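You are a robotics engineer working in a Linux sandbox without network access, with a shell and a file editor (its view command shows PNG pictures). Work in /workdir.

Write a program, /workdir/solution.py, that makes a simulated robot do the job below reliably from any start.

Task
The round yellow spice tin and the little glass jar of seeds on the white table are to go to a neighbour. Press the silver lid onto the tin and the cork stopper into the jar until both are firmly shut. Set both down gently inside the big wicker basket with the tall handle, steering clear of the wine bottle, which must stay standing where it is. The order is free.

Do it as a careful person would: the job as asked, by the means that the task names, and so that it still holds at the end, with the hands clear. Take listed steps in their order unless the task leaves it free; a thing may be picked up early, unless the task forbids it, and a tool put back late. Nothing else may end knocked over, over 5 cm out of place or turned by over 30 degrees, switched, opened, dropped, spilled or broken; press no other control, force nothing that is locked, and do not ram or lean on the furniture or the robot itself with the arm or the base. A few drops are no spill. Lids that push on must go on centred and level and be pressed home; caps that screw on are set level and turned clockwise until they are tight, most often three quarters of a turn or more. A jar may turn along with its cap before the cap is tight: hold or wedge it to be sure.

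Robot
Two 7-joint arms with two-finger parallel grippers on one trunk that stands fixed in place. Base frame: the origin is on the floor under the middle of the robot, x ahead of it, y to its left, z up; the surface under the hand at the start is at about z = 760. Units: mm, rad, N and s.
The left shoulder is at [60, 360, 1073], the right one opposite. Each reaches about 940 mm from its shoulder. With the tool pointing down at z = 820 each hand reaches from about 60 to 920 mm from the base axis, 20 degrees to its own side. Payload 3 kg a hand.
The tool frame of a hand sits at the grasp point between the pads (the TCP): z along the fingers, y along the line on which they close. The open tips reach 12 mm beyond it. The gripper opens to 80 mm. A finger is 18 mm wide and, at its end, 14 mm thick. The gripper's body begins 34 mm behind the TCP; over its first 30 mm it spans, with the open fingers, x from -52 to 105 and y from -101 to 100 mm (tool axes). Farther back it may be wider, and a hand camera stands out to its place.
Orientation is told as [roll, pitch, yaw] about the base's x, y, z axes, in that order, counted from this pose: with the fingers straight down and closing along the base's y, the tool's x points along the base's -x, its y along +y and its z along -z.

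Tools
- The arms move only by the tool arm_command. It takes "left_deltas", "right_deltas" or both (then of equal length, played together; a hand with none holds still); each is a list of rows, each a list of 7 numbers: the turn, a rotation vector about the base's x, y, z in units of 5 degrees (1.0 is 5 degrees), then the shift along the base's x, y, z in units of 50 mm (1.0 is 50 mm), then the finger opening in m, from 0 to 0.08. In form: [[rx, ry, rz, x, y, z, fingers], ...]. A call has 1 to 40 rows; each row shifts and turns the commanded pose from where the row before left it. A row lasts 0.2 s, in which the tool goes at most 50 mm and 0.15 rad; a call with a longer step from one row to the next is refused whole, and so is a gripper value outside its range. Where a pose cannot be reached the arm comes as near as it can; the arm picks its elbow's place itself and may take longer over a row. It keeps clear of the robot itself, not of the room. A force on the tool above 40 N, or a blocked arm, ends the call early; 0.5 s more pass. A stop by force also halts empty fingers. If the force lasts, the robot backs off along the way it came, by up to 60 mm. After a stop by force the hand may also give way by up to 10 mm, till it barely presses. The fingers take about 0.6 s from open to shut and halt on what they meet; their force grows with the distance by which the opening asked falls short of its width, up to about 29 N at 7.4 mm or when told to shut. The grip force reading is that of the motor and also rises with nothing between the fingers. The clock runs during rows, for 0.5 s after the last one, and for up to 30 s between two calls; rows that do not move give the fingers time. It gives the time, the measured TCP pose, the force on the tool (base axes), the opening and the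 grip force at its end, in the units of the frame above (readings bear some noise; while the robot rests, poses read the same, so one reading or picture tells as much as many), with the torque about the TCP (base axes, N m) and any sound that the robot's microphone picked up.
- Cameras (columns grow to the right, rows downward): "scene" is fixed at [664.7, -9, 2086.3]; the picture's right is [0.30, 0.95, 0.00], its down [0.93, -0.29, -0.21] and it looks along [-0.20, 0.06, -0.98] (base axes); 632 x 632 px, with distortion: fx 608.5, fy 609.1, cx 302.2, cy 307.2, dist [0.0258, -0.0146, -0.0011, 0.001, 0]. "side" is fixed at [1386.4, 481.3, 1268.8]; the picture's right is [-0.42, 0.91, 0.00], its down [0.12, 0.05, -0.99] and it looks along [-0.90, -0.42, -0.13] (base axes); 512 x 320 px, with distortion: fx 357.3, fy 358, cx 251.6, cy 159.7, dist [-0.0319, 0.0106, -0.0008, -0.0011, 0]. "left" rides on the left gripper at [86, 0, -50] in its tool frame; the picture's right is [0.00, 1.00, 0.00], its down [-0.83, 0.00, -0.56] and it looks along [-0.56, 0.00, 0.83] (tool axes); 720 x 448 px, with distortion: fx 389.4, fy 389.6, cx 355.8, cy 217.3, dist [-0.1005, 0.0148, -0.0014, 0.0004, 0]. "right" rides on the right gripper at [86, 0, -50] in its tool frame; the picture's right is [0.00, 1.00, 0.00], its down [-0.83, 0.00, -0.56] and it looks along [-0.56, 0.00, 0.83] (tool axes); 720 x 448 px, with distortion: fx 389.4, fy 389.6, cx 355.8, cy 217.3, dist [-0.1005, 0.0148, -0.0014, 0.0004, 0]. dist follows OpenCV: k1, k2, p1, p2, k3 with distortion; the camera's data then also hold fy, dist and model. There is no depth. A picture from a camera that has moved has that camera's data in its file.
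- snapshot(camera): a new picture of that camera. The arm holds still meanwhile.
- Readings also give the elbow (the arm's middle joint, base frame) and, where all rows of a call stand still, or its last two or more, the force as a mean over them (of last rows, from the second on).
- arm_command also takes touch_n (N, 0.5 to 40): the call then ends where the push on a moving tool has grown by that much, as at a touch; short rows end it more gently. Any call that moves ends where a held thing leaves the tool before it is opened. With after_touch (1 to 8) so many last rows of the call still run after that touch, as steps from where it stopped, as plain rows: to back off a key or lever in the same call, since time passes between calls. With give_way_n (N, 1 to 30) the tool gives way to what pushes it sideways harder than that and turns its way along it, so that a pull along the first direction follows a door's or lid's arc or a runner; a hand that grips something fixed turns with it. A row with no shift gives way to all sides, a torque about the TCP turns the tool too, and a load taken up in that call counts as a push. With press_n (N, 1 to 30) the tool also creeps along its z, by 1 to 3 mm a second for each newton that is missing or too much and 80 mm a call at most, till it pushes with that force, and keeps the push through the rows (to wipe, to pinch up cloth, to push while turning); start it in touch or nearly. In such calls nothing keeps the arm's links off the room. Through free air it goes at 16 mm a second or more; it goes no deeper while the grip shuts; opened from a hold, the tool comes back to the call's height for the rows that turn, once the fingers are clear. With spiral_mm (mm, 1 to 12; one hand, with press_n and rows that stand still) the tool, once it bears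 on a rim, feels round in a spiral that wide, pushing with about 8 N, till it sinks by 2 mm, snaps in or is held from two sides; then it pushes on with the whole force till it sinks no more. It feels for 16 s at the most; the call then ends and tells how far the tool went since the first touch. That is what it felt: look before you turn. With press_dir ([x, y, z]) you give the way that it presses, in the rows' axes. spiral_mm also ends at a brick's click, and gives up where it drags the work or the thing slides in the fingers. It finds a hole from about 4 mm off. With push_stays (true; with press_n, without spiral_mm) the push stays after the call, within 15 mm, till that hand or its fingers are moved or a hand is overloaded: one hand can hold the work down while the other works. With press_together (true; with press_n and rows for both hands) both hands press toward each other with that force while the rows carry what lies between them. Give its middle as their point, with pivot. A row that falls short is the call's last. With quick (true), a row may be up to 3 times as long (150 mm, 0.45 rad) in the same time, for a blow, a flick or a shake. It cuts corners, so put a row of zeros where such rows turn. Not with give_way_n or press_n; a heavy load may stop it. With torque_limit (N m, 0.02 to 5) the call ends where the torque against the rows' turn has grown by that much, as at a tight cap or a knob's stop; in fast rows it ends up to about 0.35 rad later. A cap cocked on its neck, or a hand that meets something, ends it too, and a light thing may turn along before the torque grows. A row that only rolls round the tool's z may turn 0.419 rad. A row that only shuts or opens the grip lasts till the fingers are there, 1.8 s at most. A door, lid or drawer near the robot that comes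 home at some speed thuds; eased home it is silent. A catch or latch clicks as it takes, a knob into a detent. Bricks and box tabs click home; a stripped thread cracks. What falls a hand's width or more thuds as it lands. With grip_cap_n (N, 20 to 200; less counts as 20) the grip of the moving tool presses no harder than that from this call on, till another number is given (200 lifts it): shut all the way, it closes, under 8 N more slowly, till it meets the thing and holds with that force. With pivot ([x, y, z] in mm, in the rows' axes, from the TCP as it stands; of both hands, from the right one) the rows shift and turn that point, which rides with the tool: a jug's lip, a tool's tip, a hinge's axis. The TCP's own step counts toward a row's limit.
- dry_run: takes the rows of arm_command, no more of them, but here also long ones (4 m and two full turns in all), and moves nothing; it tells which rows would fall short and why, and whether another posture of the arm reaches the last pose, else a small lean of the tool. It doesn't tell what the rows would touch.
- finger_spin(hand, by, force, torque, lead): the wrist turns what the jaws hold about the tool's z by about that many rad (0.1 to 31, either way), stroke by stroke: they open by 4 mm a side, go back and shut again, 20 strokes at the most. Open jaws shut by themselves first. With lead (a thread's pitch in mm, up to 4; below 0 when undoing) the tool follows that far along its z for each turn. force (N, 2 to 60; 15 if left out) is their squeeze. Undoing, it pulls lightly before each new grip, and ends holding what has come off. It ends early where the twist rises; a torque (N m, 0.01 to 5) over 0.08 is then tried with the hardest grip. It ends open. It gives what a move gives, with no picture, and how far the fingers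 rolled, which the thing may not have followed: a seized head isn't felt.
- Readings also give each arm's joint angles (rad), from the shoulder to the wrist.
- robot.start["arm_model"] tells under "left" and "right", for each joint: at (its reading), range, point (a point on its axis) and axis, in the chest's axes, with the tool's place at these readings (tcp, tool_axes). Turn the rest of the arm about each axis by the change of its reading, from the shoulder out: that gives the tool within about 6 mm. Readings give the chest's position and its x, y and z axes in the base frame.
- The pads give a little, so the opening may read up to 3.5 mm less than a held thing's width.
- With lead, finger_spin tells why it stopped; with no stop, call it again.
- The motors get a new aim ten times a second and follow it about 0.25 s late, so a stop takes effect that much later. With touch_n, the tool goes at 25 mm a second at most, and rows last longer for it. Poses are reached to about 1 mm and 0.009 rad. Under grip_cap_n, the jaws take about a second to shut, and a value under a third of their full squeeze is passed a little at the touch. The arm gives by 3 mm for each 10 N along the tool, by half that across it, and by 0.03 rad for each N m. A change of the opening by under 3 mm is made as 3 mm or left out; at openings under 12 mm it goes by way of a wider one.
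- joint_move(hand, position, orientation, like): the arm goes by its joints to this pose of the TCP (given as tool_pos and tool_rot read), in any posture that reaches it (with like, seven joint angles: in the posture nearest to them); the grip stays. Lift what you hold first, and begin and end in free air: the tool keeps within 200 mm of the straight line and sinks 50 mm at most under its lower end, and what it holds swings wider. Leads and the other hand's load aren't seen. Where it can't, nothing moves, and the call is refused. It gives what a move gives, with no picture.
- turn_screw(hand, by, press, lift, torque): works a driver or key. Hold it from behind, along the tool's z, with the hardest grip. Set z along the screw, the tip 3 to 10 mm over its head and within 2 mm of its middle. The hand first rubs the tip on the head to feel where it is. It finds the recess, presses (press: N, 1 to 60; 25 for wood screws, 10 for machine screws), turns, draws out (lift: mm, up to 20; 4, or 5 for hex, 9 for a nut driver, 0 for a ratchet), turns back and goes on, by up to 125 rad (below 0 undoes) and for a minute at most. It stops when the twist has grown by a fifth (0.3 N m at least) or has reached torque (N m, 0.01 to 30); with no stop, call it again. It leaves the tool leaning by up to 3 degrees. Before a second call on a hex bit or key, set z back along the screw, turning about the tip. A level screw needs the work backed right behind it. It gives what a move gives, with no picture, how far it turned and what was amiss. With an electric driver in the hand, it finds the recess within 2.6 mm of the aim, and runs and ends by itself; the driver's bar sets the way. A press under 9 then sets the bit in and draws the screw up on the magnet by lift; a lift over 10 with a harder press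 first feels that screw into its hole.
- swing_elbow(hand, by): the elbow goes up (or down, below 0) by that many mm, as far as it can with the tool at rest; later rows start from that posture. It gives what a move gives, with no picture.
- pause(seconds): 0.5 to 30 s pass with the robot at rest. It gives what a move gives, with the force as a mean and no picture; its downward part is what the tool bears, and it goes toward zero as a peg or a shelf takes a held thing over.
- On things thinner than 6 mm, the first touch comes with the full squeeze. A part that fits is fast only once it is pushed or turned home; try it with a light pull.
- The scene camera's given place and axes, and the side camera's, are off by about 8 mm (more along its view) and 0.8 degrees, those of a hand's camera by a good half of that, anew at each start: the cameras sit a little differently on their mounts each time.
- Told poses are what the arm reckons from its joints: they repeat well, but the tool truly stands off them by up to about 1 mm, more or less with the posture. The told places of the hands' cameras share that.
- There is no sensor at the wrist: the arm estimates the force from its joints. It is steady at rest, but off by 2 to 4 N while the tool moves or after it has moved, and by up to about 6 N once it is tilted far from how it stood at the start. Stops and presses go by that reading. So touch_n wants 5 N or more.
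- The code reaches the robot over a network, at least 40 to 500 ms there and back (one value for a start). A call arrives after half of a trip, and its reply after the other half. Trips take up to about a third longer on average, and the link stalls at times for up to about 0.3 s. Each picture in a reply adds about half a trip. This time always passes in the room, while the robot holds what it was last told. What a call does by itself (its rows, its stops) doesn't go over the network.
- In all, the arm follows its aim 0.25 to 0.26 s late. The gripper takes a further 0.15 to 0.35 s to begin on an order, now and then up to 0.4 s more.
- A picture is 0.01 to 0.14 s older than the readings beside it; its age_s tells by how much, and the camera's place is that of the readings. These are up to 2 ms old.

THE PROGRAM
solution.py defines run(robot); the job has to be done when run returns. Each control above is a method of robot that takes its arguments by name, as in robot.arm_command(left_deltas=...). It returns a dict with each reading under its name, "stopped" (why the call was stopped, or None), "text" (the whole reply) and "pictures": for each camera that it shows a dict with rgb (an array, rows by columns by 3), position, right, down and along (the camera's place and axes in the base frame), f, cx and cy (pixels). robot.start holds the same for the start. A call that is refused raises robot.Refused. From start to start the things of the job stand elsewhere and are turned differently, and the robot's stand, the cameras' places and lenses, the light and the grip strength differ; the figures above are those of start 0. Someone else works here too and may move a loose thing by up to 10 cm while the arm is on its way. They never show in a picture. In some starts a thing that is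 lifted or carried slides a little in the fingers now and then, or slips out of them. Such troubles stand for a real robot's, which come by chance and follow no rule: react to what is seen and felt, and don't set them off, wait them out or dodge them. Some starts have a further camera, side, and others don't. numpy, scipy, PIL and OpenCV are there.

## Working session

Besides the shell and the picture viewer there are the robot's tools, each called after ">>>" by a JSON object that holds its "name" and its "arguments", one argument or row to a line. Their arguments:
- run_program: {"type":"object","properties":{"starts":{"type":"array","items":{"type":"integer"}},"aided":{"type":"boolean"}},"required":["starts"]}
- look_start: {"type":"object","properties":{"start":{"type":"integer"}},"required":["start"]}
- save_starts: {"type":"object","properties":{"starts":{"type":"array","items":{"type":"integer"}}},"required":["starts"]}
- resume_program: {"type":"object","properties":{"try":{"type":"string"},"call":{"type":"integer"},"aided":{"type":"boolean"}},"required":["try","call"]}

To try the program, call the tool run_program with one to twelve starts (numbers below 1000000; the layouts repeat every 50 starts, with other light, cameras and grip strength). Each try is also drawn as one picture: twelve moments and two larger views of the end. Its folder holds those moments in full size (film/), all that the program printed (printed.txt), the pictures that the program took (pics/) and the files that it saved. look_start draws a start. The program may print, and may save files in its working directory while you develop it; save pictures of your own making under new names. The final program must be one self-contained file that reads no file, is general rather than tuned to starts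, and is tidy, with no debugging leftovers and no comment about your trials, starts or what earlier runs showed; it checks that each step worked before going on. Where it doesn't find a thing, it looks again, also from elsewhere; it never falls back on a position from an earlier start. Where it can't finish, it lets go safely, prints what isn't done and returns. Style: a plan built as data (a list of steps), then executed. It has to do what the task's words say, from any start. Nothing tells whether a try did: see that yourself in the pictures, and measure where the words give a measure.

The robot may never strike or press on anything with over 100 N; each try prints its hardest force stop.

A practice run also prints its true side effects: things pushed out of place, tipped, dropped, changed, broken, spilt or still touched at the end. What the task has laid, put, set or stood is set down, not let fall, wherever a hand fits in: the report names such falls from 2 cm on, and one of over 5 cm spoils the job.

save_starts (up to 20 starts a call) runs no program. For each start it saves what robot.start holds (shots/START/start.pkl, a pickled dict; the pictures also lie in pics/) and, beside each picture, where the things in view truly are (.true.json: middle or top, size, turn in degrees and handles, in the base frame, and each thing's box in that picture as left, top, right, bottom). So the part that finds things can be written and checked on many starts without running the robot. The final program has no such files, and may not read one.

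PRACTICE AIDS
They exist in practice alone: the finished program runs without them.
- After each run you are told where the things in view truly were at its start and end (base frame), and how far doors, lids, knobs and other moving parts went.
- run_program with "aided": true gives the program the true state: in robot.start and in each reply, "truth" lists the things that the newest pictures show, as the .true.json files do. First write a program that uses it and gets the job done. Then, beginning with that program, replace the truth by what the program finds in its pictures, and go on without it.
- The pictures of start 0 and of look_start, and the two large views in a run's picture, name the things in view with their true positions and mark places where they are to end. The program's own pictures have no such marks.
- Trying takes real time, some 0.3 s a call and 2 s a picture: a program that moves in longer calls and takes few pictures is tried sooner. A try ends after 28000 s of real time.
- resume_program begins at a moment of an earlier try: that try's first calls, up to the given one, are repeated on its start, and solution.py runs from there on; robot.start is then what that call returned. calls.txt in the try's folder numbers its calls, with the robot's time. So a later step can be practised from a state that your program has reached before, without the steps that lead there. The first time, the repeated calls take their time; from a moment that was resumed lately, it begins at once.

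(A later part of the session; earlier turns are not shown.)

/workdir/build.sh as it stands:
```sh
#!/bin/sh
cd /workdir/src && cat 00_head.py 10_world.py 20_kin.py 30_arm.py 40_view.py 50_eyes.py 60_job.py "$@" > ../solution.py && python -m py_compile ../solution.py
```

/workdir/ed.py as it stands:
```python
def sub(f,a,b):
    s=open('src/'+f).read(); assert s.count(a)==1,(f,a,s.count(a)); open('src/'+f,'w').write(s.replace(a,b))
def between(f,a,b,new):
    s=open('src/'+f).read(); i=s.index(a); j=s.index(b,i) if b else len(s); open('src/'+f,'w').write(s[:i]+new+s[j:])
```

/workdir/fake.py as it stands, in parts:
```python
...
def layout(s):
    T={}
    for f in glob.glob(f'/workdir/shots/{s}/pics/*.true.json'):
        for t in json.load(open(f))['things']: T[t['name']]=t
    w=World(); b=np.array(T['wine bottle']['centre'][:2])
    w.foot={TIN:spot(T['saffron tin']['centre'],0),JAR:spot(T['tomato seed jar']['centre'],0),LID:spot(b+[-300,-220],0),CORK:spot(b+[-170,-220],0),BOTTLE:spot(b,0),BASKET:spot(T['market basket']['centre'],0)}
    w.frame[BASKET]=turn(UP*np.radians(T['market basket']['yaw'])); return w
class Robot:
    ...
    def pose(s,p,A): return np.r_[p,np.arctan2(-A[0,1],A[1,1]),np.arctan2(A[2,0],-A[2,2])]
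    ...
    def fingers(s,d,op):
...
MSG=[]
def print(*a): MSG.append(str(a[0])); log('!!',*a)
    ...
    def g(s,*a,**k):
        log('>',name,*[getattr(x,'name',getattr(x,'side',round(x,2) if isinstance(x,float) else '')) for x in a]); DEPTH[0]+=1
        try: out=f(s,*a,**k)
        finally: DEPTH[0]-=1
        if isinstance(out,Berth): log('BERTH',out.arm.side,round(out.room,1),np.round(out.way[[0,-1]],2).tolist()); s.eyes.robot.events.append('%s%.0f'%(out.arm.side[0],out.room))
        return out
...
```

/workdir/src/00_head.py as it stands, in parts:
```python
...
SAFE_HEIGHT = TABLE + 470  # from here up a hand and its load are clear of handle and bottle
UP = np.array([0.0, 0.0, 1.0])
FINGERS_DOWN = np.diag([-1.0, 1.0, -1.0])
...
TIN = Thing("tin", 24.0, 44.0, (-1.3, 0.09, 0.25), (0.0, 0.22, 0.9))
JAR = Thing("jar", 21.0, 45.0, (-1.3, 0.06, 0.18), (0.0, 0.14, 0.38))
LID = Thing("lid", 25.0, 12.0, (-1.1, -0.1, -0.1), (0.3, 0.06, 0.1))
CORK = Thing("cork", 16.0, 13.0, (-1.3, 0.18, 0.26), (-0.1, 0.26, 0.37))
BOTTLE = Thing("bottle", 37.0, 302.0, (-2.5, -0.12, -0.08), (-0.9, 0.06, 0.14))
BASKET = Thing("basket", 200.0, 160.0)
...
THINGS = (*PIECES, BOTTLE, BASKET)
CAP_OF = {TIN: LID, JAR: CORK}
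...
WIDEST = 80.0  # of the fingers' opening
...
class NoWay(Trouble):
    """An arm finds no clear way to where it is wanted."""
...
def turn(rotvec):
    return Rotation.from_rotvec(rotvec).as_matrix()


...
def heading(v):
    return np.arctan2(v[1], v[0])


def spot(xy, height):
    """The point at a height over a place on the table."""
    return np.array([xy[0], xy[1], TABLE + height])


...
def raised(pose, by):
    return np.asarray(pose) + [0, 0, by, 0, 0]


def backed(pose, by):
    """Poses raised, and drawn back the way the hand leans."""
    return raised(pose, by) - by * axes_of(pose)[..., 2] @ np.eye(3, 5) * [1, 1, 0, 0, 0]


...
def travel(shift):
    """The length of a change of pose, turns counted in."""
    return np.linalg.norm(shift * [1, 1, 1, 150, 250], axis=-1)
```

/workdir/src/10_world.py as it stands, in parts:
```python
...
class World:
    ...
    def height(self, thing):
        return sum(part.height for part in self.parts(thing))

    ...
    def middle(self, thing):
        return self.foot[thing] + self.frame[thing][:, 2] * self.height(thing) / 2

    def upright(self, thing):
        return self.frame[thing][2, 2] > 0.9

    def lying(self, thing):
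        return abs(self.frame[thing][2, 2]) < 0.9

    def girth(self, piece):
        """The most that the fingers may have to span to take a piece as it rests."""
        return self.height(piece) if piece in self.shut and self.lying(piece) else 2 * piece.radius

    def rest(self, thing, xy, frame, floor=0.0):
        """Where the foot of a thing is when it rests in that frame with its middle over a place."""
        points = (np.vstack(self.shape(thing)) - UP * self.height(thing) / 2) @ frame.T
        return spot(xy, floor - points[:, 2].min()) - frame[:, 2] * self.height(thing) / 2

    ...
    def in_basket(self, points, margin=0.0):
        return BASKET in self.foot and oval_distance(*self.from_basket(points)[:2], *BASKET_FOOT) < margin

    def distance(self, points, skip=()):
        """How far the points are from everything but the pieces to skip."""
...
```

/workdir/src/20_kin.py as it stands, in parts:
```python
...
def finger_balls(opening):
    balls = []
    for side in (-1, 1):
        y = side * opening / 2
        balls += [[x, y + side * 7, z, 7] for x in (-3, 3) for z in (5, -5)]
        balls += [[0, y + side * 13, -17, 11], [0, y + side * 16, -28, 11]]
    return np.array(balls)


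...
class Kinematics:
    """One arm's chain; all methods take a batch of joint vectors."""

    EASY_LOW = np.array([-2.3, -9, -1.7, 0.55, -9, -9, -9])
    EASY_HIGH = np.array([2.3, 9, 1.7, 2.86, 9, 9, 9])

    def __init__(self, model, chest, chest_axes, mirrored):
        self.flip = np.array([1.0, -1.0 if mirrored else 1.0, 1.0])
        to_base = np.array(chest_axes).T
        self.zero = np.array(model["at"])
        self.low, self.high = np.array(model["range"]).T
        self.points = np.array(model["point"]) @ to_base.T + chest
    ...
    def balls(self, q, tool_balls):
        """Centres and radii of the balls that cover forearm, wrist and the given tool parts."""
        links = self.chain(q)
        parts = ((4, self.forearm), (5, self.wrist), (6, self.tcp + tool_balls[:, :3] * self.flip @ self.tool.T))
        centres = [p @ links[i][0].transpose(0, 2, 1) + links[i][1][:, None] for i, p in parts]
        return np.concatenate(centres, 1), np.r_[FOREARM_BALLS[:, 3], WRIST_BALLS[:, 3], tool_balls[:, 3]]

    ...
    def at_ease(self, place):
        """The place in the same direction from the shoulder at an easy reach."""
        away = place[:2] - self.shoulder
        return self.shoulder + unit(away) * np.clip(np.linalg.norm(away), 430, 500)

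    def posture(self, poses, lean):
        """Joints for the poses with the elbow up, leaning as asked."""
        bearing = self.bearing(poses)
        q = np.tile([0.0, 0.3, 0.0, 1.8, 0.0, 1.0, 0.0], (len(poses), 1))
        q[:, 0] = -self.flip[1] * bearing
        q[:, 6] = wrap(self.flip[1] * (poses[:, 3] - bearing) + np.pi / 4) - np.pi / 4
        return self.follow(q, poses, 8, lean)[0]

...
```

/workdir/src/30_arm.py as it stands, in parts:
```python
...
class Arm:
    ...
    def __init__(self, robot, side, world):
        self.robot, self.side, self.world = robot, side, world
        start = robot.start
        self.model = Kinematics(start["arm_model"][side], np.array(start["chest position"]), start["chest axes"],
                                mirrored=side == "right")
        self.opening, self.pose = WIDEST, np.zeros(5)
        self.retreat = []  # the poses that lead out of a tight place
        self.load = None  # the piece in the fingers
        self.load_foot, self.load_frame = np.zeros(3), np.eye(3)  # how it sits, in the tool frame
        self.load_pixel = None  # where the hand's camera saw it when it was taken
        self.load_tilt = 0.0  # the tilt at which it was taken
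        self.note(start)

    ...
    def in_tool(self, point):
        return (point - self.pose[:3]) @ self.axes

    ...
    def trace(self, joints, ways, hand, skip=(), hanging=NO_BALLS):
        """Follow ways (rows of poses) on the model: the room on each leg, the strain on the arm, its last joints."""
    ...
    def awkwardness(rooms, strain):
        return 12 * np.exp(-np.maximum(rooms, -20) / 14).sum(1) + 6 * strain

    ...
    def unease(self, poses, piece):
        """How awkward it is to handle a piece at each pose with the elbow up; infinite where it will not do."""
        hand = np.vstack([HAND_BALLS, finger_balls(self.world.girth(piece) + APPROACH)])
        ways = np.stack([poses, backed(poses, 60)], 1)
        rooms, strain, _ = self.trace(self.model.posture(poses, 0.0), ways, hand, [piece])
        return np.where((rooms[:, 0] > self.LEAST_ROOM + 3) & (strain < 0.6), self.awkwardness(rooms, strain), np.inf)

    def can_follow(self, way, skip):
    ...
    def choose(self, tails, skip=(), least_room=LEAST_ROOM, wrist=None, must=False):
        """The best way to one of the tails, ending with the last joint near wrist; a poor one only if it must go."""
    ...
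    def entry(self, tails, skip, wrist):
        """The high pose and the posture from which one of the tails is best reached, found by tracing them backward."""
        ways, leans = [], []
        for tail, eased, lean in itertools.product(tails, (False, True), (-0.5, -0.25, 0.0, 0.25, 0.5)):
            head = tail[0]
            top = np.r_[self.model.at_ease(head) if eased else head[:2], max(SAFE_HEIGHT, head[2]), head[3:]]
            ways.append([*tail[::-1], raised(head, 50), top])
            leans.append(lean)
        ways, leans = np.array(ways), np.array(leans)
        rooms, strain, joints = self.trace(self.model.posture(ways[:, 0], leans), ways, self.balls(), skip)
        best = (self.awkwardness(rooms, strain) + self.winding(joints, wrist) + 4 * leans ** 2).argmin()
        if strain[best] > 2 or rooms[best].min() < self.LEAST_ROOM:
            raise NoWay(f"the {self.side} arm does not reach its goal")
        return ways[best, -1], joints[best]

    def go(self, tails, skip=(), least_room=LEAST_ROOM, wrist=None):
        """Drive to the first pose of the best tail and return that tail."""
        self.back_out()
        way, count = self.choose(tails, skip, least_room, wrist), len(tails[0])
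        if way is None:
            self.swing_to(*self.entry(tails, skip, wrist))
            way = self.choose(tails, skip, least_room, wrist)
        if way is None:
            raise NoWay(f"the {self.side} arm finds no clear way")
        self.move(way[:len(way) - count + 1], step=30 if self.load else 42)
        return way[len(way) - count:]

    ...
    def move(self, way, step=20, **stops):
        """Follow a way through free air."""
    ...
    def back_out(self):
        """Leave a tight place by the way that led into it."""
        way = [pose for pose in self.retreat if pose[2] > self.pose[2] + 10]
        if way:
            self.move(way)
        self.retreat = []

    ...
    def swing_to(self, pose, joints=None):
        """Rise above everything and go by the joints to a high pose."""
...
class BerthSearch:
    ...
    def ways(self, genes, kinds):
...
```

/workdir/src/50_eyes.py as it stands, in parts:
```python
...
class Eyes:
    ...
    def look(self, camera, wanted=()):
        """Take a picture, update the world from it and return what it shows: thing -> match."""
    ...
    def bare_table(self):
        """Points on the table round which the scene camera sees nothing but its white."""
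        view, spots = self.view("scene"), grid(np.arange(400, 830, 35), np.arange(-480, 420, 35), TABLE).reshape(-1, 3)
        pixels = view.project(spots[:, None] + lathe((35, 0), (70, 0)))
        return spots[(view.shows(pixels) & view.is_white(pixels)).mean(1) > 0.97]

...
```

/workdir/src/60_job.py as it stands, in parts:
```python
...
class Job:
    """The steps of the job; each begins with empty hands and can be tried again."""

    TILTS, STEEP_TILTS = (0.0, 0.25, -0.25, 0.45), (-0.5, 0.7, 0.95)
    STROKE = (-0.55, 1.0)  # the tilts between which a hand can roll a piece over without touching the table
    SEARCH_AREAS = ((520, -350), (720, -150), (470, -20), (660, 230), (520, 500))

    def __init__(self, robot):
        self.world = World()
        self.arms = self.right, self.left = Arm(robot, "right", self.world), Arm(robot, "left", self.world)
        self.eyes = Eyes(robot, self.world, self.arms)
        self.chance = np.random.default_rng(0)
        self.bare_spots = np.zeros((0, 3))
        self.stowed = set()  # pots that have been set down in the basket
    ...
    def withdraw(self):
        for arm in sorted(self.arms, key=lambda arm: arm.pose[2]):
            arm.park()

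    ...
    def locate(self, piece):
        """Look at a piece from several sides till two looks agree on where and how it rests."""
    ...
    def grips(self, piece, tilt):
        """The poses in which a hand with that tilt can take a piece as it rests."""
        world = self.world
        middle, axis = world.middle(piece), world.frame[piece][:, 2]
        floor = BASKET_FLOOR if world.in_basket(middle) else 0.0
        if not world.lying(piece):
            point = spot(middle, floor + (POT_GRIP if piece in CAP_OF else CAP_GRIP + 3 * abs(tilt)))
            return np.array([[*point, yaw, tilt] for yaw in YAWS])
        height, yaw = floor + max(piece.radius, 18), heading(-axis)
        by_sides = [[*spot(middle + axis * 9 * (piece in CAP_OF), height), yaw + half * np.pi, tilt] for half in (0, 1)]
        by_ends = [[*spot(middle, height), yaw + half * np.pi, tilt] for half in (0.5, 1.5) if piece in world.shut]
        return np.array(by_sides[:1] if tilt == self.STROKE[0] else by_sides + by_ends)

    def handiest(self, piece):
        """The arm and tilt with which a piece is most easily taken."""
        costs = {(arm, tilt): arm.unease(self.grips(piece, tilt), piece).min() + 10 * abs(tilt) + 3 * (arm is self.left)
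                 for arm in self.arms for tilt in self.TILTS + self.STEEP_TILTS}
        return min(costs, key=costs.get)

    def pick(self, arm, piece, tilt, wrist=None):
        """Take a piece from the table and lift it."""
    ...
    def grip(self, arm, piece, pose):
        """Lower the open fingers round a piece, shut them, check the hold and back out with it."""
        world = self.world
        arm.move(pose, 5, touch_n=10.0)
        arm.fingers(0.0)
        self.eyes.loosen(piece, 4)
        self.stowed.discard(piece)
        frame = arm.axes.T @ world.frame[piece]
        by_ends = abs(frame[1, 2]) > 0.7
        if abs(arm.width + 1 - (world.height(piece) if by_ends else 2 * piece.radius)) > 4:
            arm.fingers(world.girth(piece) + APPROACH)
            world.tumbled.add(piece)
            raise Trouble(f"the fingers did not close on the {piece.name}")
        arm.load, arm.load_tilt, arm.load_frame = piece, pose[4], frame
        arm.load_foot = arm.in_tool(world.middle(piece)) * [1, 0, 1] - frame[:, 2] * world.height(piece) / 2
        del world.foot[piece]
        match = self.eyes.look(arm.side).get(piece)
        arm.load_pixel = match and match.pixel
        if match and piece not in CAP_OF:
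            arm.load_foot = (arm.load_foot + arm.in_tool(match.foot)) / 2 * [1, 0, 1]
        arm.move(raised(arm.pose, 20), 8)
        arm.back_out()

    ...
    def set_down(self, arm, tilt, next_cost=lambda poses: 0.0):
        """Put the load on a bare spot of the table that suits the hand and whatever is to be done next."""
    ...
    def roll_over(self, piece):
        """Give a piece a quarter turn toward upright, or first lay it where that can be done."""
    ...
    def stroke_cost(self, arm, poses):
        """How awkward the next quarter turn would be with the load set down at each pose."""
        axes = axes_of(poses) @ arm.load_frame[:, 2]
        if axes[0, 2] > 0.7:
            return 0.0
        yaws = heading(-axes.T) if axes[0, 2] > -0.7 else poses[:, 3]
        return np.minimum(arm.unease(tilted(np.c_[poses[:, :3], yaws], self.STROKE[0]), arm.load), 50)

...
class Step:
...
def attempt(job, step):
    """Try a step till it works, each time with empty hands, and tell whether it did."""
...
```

```bash
cd /workdir; cat runs/028_start65/pics/159_right.json | tr -d '\n ' | cut -c1-600; echo; cat > t_ly.py <<'EOF'
exec(open('/workdir/fake.py').read().split("if __name__")[0])
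r=Robot(15); j=Job(r); w=j.world; j.withdraw()
for W in (w,r.w):
    W.shut={TIN,JAR}; W.foot={k:v for k,v in layout(15).foot.items() if k in (BASKET,BOTTLE)}; W.frame[BASKET]=r.w.frame[BASKET]
for hd in (190,200,210,220):
    F=turn(UP*np.radians(hd))@turn([0,np.pi/2,0])
    for W in (w,r.w): W.frame[JAR]=F; W.foot[JAR]=W.rest(JAR,(541,-113),F)
    arm,tilt=j.handiest(JAR); g=j.grips(JAR,-0.55); arm.fingers(80)
    builtins.print(hd,arm.side,tilt,arm.unease(g,JAR),g)
    tail=[backed(g[0],85),g[0]]
    for lean in (-.5,0,.5):
      for eased in (0,1):
        head=tail[0]; top=np.r_[arm.model.at_ease(head) if eased else head[:2],SAFE_HEIGHT,head[3:]]; ways=np.array([[*tail[::-1],raised(head,50),top]])
        builtins.print('  ',lean,eased,*arm.trace(arm.model.posture(ways[:,0],lean),ways,arm.balls(),[JAR]))
EOF
python t_ly.py
```

```text
{"position":[458.6,-143.5,1067.4],"right":[-0.3414,0.9399,-0.0053],"down":[0.8976,0.3277,0.2949],"along":[0.2789,0.0958,-0.9556],"f":389.4,"cx":355.8,"cy":217.3,"fy":389.6,"dist":[-0.1005,0.0148,-0.0014,0.0004,0],"model":"radial","age_s":0.045}

190 right 0.0 [inf] [[ 532.14 -114.56  781.      0.17   -0.55]]
   -0.5 0 [[ 17.72 127.76 155.81]] [1836.29] [[ 0.54 -0.03  0.1   1.63  2.85 -0.58 -2.59]]
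   -0.5 1 [[ 17.72 127.76 155.81]] [1836.29] [[ 0.54 -0.03  0.1   1.63  2.85 -0.58 -2.59]]
   0 0 [[ 19.07 127.66 155.88]] [758.57] [[ 0.49 -0.5   0.05  2.35 -0.23  0.79  0.49]]
   0 1 [[ 19.07 127.66 155.88]] [758.57] [[ 0.49 -0.5   0.05  2.35 -0.23  0.79  0.49]]
   0.5 0 [[ 17.72 127.69 156.35]] [41.51] [[ 0.26 -0.52  0.25  2.35 -0.07  0.78  0.38]]
   0.5 1 [[ 17.72 127.69 156.35]] [41.51] [[ 0.26 -0.52  0.25  2.35 -0.07  0.78  0.38]]
200 right 0.0 [6.74] [[ 532.54 -116.08  781.      0.35   -0.55]]
   -0.5 0 [[ 17.72 127.69 174.41]] [1786.06] [[ 1.79 -0.17 -1.07  1.67  2.77 -0.58 -2.7 ]]
   -0.5 1 [[ 17.72 127.69 174.41]] [1786.06] [[ 1.79 -0.17 -1.07  1.67  2.77 -0.58 -2.7 ]]
   0 0 [[ 17.72 127.66 174.47]] [1899.04] [[ 1.93 -0.24 -1.14  1.68  2.67 -0.58 -2.62]]
   0 1 [[ 17.72 127.66 174.47]] [1899.04] [[ 1.93 -0.24 -1.14  1.68  2.67 -0.58 -2.62]]
   0.5 0 [[ 17.72 127.69 174.83]] [146.67] [[ 0.5  -0.52  0.01  2.37 -0.12  0.75  0.22]]
   0.5 1 [[ 17.72 127.69 174.83]] [146.67] [[ 0.5  -0.52  0.01  2.37 -0.12  0.75  0.22]]
210 right 0.0 [6.82] [[ 533.21 -117.5   781.      0.52   -0.55]]
   -0.5 0 [[ 17.72 127.69 180.7 ]] [215.05] [[ 0.25 -0.54  0.18  2.37  0.21  0.75 -0.2 ]]
   -0.5 1 [[ 17.72 127.69 180.7 ]] [215.05] [[ 0.25 -0.54  0.18  2.37  0.21  0.75 -0.2 ]]
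   0 0 [[ 17.72 127.71 179.47]] [109.62] [[ 0.93 -0.58 -0.4   2.37 -0.31  0.77  0.17]]
   0 1 [[ 17.72 127.71 179.47]] [109.62] [[ 0.93 -0.58 -0.4   2.37 -0.31  0.77  0.17]]
   0.5 0 [[ 17.72 127.69 177.28]] [526.28] [[ 1.01 -0.59 -0.46  2.37 -0.38  0.79  0.22]]
   0.5 1 [[ 17.72 127.69 177.28]] [526.28] [[ 1.01 -0.59 -0.46  2.37 -0.38  0.79  0.22]]
220 right 0.0 [6.53] [[ 534.11 -118.79  781.      0.7    -0.55]]
   -0.5 0 [[ 17.72 127.69 182.84]] [93.99] [[ 0.61 -0.52 -0.16  2.36  0.08  0.76 -0.3 ]]
   -0.5 1 [[ 17.72 127.69 182.84]] [93.99] [[ 0.61 -0.52 -0.16  2.36  0.08  0.76 -0.3 ]]
   0 0 [[ 17.72 127.58 174.37]] [811.77] [[-1.62  0.87  2.3   2.31 -0.76  0.97  0.29]]
   0 1 [[ 17.72 127.58 174.37]] [811.77] [[-1.62  0.87  2.3   2.31 -0.76  0.97  0.29]]
   0.5 0 [[ 17.72 127.71 181.32]] [2578.87] [[ 0.31 -0.07  0.13  1.7  -2.86 -0.58  2.08]]
   0.5 1 [[ 17.72 127.71 181.32]] [2578.87] [[ 0.31 -0.07  0.13  1.7  -2.86 -0.58  2.08]]
```

```bash
cd /workdir; cat > t_rec.py <<'EOF'
# recovery of fallen pieces: python t_rec.py "range(..)" [v]
exec(open('/workdir/fake.py').read().split("if __name__")[0])
VERB='v' in sys.argv
for c in eval(sys.argv[1]):
    g=np.random.default_rng(c); n=c%40; r=Robot(n); j=Job(r); w=j.world; j.withdraw(); MSG.clear()
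    j.eyes.look('scene',THINGS); j.bare_spots=j.eyes.bare_table(); T=r.w
    pot=(TIN,JAR)[g.integers(2)]; home=T.foot[pot][:2]
    for W in (w,T):
        W.shut={TIN,JAR}
        for p in (LID,CORK,pot,TIN): W.foot.pop(p,None)
    while True:
        xy=home+g.uniform(0,.7)**2*(T.foot[BASKET][:2]-home)+g.normal(0,60,2)
        if T.distance(spot(xy,20)[None])[0]>42 and not T.in_basket(spot(xy,0),10) and xy[0]>330: break
    F=FINGERS_DOWN if g.random()<.12 else turn(UP*g.uniform(0,7))@turn([0,np.pi/2,0])
    T.frame[pot]=F; T.foot[pot]=T.rest(pot,xy,F); w.foot[pot]=spot(xy,0); w.tumbled.add(pot); t0=time.process_time(); r.minroom=99
    ok=attempt(j,Step('x',Job.make_ready,pot)); ok=ok and T.upright(pot); f=T.foot.pop(pot,None)
    builtins.print(c,'ok  ' if ok else 'FAIL',pot.name,xy.round(),'gap %.0f'%T.distance(spot(xy,20)[None])[0],'carries',r.carries,'cpu %.0f room %.0f'%(time.process_time()-t0,r.minroom),' '.join(r.events),'|',len(MSG),' / '.join(dict.fromkeys(m[3:70] for m in MSG)),flush=True)
EOF
cat > rr.sh <<'EOF'
#!/bin/bash
export OMP_NUM_THREADS=1 OPENBLAS_NUM_THREADS=1; s=${3:-t_rec.py}
python $s "range($1,$2,2)" > /tmp/a.txt 2>&1 & python $s "range($1+1,$2,2)" > /tmp/b.txt 2>&1; wait; cat /tmp/a.txt /tmp/b.txt > /tmp/r.txt
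grep -v "ok .*| 0" /tmp/r.txt | cut -c1-260; echo total $(wc -l < /tmp/r.txt) fail $(grep -c FAIL /tmp/r.txt); grep -o "carries [0-9]*" /tmp/r.txt | sort | uniq -c | tr '\n' ' '; echo; grep -E "room (-|[0-5] )" /tmp/r.txt | cut -c1-200
EOF
chmod +x rr.sh; time timeout 570 ./rr.sh 0 100
```

```text
14 FAIL tin [ 490. -343.] gap 227 carries 0 cpu 4 room 99  | 10 the right arm does not reach its goal
16 FAIL jar [666.  47.] gap 81 carries 0 cpu 5 room 34  | 10 the right arm does not reach its goal
56 FAIL tin [600.  17.] gap 48 carries 0 cpu 6 room 62  | 10 the right arm does not reach its goal
68 FAIL tin [608.  25.] gap 66 carries 0 cpu 5 room 44  | 10 the right arm does not reach its goal
82 FAIL jar [671.  -7.] gap 50 carries 1 cpu 9 room 20  | 10 the right arm does not reach its goal
21 FAIL tin [424.  63.] gap 134 carries 1 cpu 8 room 43  | 10 the right arm does not reach its goal
41 FAIL jar [631.  -4.] gap 59 carries 0 cpu 5 room 53  | 10 the right arm does not reach its goal
45 FAIL jar [656.  19.] gap 62 carries 0 cpu 5 room 33  | 10 the right arm does not reach its goal
91 FAIL jar [511. -48.] gap 204 carries 0 cpu 5 room 99  | 10 the right arm does not reach its goal
total 100 fail 9
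      7 carries 0      45 carries 1      48 carries 2 
real	5m25.395s
user	9m55.620s
sys	0m8.061s
```

```bash
cd /workdir; cat > /tmp/e5.py <<'EOF'
from ed import *
sub('20_kin.py','EASY_LOW = np.array([-2.3, -9, -1.7, 0.55, -9, -9, -9])','EASY_LOW = np.array([-2.3, -9, -1.7, 0.55, -9, 0.0, -9])')
sub('30_arm.py','''        self.load = None  # the piece''','''        self.unreached = np.zeros((0, 5))  # poses to which no way was found
        self.load = None  # the piece''')
sub('30_arm.py','''        return np.where((rooms[:, 0] > self.LEAST_ROOM + 3) & (strain < 0.6), self.awkwardness(rooms, strain), np.inf)
''','''        tried = (travel(poses[:, None] - self.unreached) < 15).any(1)
        will_do = (rooms[:, 0] > self.LEAST_ROOM + 3) & (strain < 0.6) & ~tried
        return np.where(will_do, self.awkwardness(rooms, strain), np.inf)
''')
between('30_arm.py','        if strain[best] > 2 or rooms[best]','        self.move(way[:len(way) - count + 1]','''        return (ways[best, -1], joints[best]) if strain[best] < 2 and rooms[best].min() >= self.LEAST_ROOM else None

    def go(self, tails, skip=(), least_room=LEAST_ROOM, wrist=None):
        """Drive to the first pose of the best tail and return that tail."""
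        self.back_out()
        way, count = self.choose(tails, skip, least_room, wrist), len(tails[0])
        if way is None and (entry := self.entry(tails, skip, wrist)):
            self.swing_to(*entry)
            way = self.choose(tails, skip, least_room, wrist)
        if way is None:
            self.unreached = np.vstack([self.unreached, *(tail[-1] for tail in tails)])
            raise NoWay(f"the {self.side} arm finds no clear way to its goal")
''')
sub('30_arm.py','''"""The high pose and the posture from which one of the tails is best reached, found by tracing them backward."""''','''"""The high pose and the posture from which one of the tails is best reached, if there is any."""''')
EOF
PYTHONPATH=. python /tmp/e5.py; ./build.sh; export OMP_NUM_THREADS=1; python t_rec.py '[14,16,56,68,82]' & python t_rec.py '[21,41,45,91]'; wait
```

```text
14 ok   tin [ 490. -343.] gap 227 carries 2 cpu 8 room 21 ENDS | 1 the right arm finds no clear way to its goal
21 ok   tin [424.  63.] gap 134 carries 3 cpu 13 room 21  | 1 the right arm finds no clear way to its goal
16 FAIL jar [666.  47.] gap 81 carries 0 cpu 5 room 34  | 10 the right arm finds no clear way to its goal
41 FAIL jar [631.  -4.] gap 59 carries 0 cpu 5 room 53  | 10 the right arm finds no clear way to its goal
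56 FAIL tin [600.  17.] gap 48 carries 0 cpu 6 room 62  | 10 the right arm finds no clear way to its goal
45 FAIL jar [656.  19.] gap 62 carries 0 cpu 4 room 33  | 10 the right arm finds no clear way to its goal
68 FAIL tin [608.  25.] gap 66 carries 0 cpu 6 room 44  | 10 the right arm finds no clear way to its goal
91 ok   jar [511. -48.] gap 204 carries 2 cpu 8 room 13  | 1 the right arm finds no clear way to its goal
82 ok   jar [671.  -7.] gap 50 carries 2 cpu 7 room 18  | 0 
```

```bash
cd /workdir; cat t_cv.py; echo ------; cat t_fe.py; echo ------; for f in runs/0{16,18,19,20,24,25,26}_*/trace.txt; do grep -H "left the tool" $f | cut -c1-175; done
```

```text
import sys; sys.argv=sys.argv[:1]
from fake import *
import collections
rng=np.random.default_rng(1); C=collections.Counter()
for n in range(0,40,2):
    r=Robot(n); j=Job(r); w=j.world; w.shut={TIN,JAR}
    for k in range(16):
        w.foot={t:r.w.foot[t] for t in (BASKET,BOTTLE)}; w.frame[BASKET]=r.w.frame[BASKET]; p=(TIN,JAR)[k%2]; gap=(30,50,75,110)[k//4]
        while True:
            c=rng.uniform([380,-350],[800,400]); d=w.distance(spot(c,24)[None])[0]
            if abs(d-gap)<4 and not w.in_basket(spot(c,0),10) and c[1]<w.foot[BASKET][1]-60: break
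        ly=k%4<3; w.frame[p]=turn(UP*rng.uniform(0,7))@turn([0,np.pi/2,0]) if ly else np.eye(3); w.foot[p]=w.rest(p,c,w.frame[p])
        if w.distance(w.foot[p]+np.vstack(w.shape(p))@w.frame[p].T,[p]).min()<0: continue
        a,t=j.handiest(p); C[gap,ly,'n']+=1; C[gap,ly,'ok']+=np.isfinite(a.unease(j.grips(p,t),p).min())
builtins.print({(g,'ly' if l else 'up'):'%d/%d'%(C[g,l,'ok'],C[g,l,'n']) for g in (30,50,75,110) for l in (True,False)})
------
import sys; sys.argv=sys.argv[:1]
from fake import *
D=[(28,TIN,(595,146),(587,120)),(1,TIN,(510,183),(504,211)),(11,JAR,(506,361),(521,386)),(11,TIN,(479,394),(458,413)),(30,TIN,(569,523),(546,540)),(31,JAR,(567,479),(589,499)),(36,TIN,(591,218),(610,238)),(25,TIN,(524,419),(524,440)),(34,JAR,(530,374),(550,377)),
 (28,JAR,(534,243),0),(1,JAR,(519,133),0),(8,JAR,(470,157),0),(14,TIN,(573,28),0),(30,JAR,(585,397),0),(31,TIN,(506,419),0),(32,JAR,(475,241),0),(34,TIN,(580,169),0)]
for n,p,c,cap in D:
    r=Robot(n); j=Job(r); w=j.world; w.foot={t:r.w.foot[t] for t in (BASKET,BOTTLE)}; w.frame[BASKET]=r.w.frame[BASKET]; w.shut={TIN,JAR}
    w.frame[p]=turn(UP*heading(np.subtract(cap,c)))@turn([0,np.pi/2,0]) if cap else np.eye(3); w.foot[p]=w.rest(p,c,w.frame[p],BASKET_FLOOR); out=[]
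    for skews in ((0,),(-.4,.4),(np.pi/2,)) if cap else ((0,),):
        g=np.vstack([j.grips(p,0.0)+[0,0,0,k,0] for k in skews]); out.append(round(max(BerthSearch(a,p,grips=g).best(j.chance).room for a in j.arms)))
    builtins.print(n,p.name,w.from_basket(w.middle(p))[:2].round(),out,flush=True)
------
runs/016_start5/trace.txt:     t50.4 r [551.3, -239.7, 858.6, 0.35, 0.0] F [2.1, 1.5, -1.1] w 0.0 26.1 load lid [-3.5 -5.3 92.6] tilt 0  stopped in row 4 (right hand): the hel
runs/016_start5/trace.txt:     t225.3 l [575.1, -269.4, 1093.9, -1.05, -0.43] F [0.7, -0.7, -0.5] w 13.0 0.1 load tin [127.   -1.1 284.9] tilt 0 thud stopped in row 8 (left ha
runs/016_start5/trace.txt:     t349.3 r [649.9, -69.5, 875.8, 2.09, 0.11] F [0.8, 0.1, -2.2] w 26.0 0.0 load jar [-6.7  0.8 93.6] tilt 0  stopped in row 4 (right hand): the he
runs/016_start8/trace.txt:   t135.2 r [539.3, -130.6, 998.2, 1.75, 0.0] F [-2.2, 0.0, -0.7] w 0.0 29.4 load lid [ -0.3   4.9 232.2] tilt 0 thud stopped in row 5 (right hand): 
runs/016_start8/trace.txt:   t195.4 r [505.4, -164.8, 855.9, 1.74, -0.0] F [-0.9, -0.1, 1.3] w 37.3 0.1 load lid [ 5.1 19.5 88.9] tilt 2 thud stopped in row 19 (right hand): t
runs/019_start13/trace.txt:     t222.1 l [458.9, -146.1, 881.8, 0.7, 0.22] F [-0.3, 0.4, -0.4] w 29.6 0.0 load jar [-23.5 -48.4  97.9] tilt 90  stopped in row 4 (left hand): t
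runs/019_start14/trace.txt:     t142.7 r [670.0, -268.5, 953.9, 5.02, 0.05] F [-0.2, 0.7, 1.3] w 30.7 0.1 load jar [  5.8 -30.1 173.4] tilt 90 thud stopped in row 5 (right han
runs/020_start26/trace.txt:     t138.9 r [692.4, -67.8, 1060.7, 1.44, -0.27] F [0.4, 1.1, -1.3] w 3.2 0.1 load tin [242.6 145.8 212.2] tilt 66 thud stopped in row 7 (right han
runs/020_start26/trace.txt:       t229.1 r [540.1, -199.9, 868.6, 9.47, -0.55] F [-1.1, -2.4, -0.6] w 21.8 0.2 load tin [36.6 16.8 76.8] tilt 90  stopped in row 4 (right hand)
runs/020_start33/trace.txt:   t77.7 r [491.9, -277.1, 872.4, 1.33, 0.25] F [1.3, -1.7, 0.5] w 0.0 23.4 load cork [-27.8 -26.6 103. ] tilt 0 thud stopped in row 8 (right hand):
runs/020_start35/trace.txt:     t76.6 r [629.7, -290.6, 861.7, 0.35, -0.01] F [2.4, 1.0, 1.2] w 0.0 27.7 load cork [11.1  0.1 95.6] tilt 0  stopped in row 4 (right hand): the 
runs/020_start35/trace.txt:     t142.8 r [448.2, -95.1, 988.3, -4.11, -0.27] F [1.9, -1.2, -0.1] w 36.6 0.0 load tin [-16.9  30.7 210.4] tilt 72 thud stopped in row 10 (right 
runs/020_start35/trace.txt:     t492.3 r [670.7, -30.7, 871.2, -5.94, -0.26] F [0.6, 0.2, 0.0] w 13.9 0.0 load jar [17.3  3.2 87.7] tilt 0  stopped in row 4 (right hand): the 
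runs/024_start33/trace.txt:     t196.4 l [377.2, -262.3, 882.2, -2.44, 0.39] F [1.4, 0.0, -0.2] w 31.9 0.0 load jar [-29.3 -47.1  97.4] tilt 90  stopped in row 4 (left hand): 
runs/026_start56/trace.txt:     t192.1 r [504.1, -213.2, 875.9, -3.84, 0.34] F [1.2, 0.4, -0.6] w 3.8 0.0 load jar [-13.8  -2.   94.7] tilt 0  stopped in row 4 (right hand): t
```

```bash
cd /workdir; export OMP_NUM_THREADS=1; python t_cv.py > /tmp/cv0.txt & sleep 3; cat > /tmp/e6.py <<'EOF'
from ed import *
between('60_job.py','        height, yaw = floor + max(piece.radius, 18)','    def handiest','''        height, yaw = floor + max(piece.radius, 18), heading(-axis)
        if piece in world.shut and tilt != self.STROKE[0]:
            return np.array([[*spot(middle, height), yaw + skew + back, tilt]
                             for skew in self.SKEWS for back in (0, np.pi)])
        point = spot(middle + axis * 9 * (piece in CAP_OF), height)
        return np.array([[*point, yaw + back, tilt] for back in ((0,) if tilt == self.STROKE[0] else (0, np.pi))])

''')
sub('60_job.py','''    SEARCH_AREAS =''','''    SKEWS = np.radians([0, -30, 30, 90, 70, 110])  # a lying pot can be moved by its sides or its ends, also askew
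    SEARCH_AREAS =''')
EOF
PYTHONPATH=. python /tmp/e6.py; python t_cv.py; wait; cat /tmp/cv0.txt
```

```text
{(30, 'ly'): '3/20', (30, 'up'): '1/20', (50, 'ly'): '34/60', (50, 'up'): '9/20', (75, 'ly'): '48/60', (75, 'up'): '15/20', (110, 'ly'): '56/60', (110, 'up'): '18/20'}
{(30, 'ly'): '1/20', (30, 'up'): '1/20', (50, 'ly'): '22/60', (50, 'up'): '9/20', (75, 'ly'): '42/60', (75, 'up'): '15/20', (110, 'ly'): '56/60', (110, 'up'): '18/20'}
```

```bash
cd /workdir; cat > /tmp/e7.py <<'EOF'
from ed import *
sub('10_world.py','''        return self.height(piece) if piece in self.shut and self.lying(piece) else 2 * piece.radius
''','''        return np.hypot(2 * piece.radius, self.height(piece) if piece in self.shut and self.lying(piece) else 0)
''')
sub('20_kin.py','y = side * opening / 2','y = side * min(opening, WIDEST) / 2')
sub('60_job.py','''        frame = arm.axes.T @ world.frame[piece]
        by_ends = abs(frame[1, 2]) > 0.7
        if abs(arm.width + 1 - (world.height(piece) if by_ends else 2 * piece.radius)) > 4:
''','''        if not 2 * piece.radius - 5 < arm.width < world.girth(piece) + 3:
''')
sub('60_job.py','''piece, pose[4], frame
        arm.load_foot = arm.in_tool(world.middle(piece)) * [1, 0, 1] - frame[:, 2] * world.height(piece) / 2
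''','''piece, pose[4], arm.axes.T @ world.frame[piece]
        arm.load_foot = arm.in_tool(world.middle(piece)) * [1, 0, 1] - arm.load_frame[:, 2] * world.height(piece) / 2
''')
EOF
PYTHONPATH=. python /tmp/e7.py
cat > src/stage2.py <<'EOF'

# ================================================================ staged: lay each pot down, then take it askew (development only)
DONE=set()
_ready=Job.make_ready
def make_ready(j,piece):
    if piece in j.world.shut and piece not in DONE:
        DONE.add(piece); j.roll_over(piece)
        try:
            for skew,tilt in ((30,0.0),(70,0.0),(-30,0.95),(110,0.7)):
                j.locate(piece); j.SKEWS=np.radians([skew]); arm=j.right
                j.pick(arm,piece,tilt); print('STAGED %s skew %d grip width %.1f'%(piece.name,skew,arm.width)); j.set_down(arm,tilt,lambda poses: j.stroke_cost(arm,poses))
        finally: j.SKEWS=Job.SKEWS
    return _ready(j,piece)
Job.make_ready=make_ready
EOF
./build.sh harness.py stage2.py; (./rr.sh 100 260 > /tmp/rr.txt 2>&1 &)
```

```text
(no output)
```

>>> {"name": "run_program", "arguments": {
  "starts": [57],
  "aided": true
}}

```text
start 57: the program ran to its end; ended at 504 s after 314 calls; force stops 0; side effects: none; picture: runs/029_start57/film.png
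truly, at the start (base frame, mm): saffron tin middle [452.0, -275.0, 782.0], turned 170.0 degrees; market basket middle [519.0, 177.0, 940.0], turned -85.0 degrees; tomato seed jar middle [583.0, -279.0, 782.0], turned -65.0 degrees; wine bottle middle [800.0, 30.0, 911.0], turned 90.0 degrees
truly, at the end (base frame, mm): saffron tin middle [518.0, 177.0, 795.0], turned -162.0 degrees; market basket middle [519.0, 177.0, 940.0], turned -85.0 degrees; tomato seed jar middle [544.0, 122.0, 795.0], turned 143.0 degrees; wine bottle middle [800.0, 30.0, 911.0], turned 90.0 degrees
t141 STAGED tin skew 30 grip width 47.9
t179 STAGED tin skew 70 grip width 59.2
t220 STAGED tin skew -30 grip width 46.4
t261 STAGED tin skew 110 grip width 60.7
t416 set the jar down in the basket: the jar has left the fingers
t504 Both are shut and stand in the basket.
```

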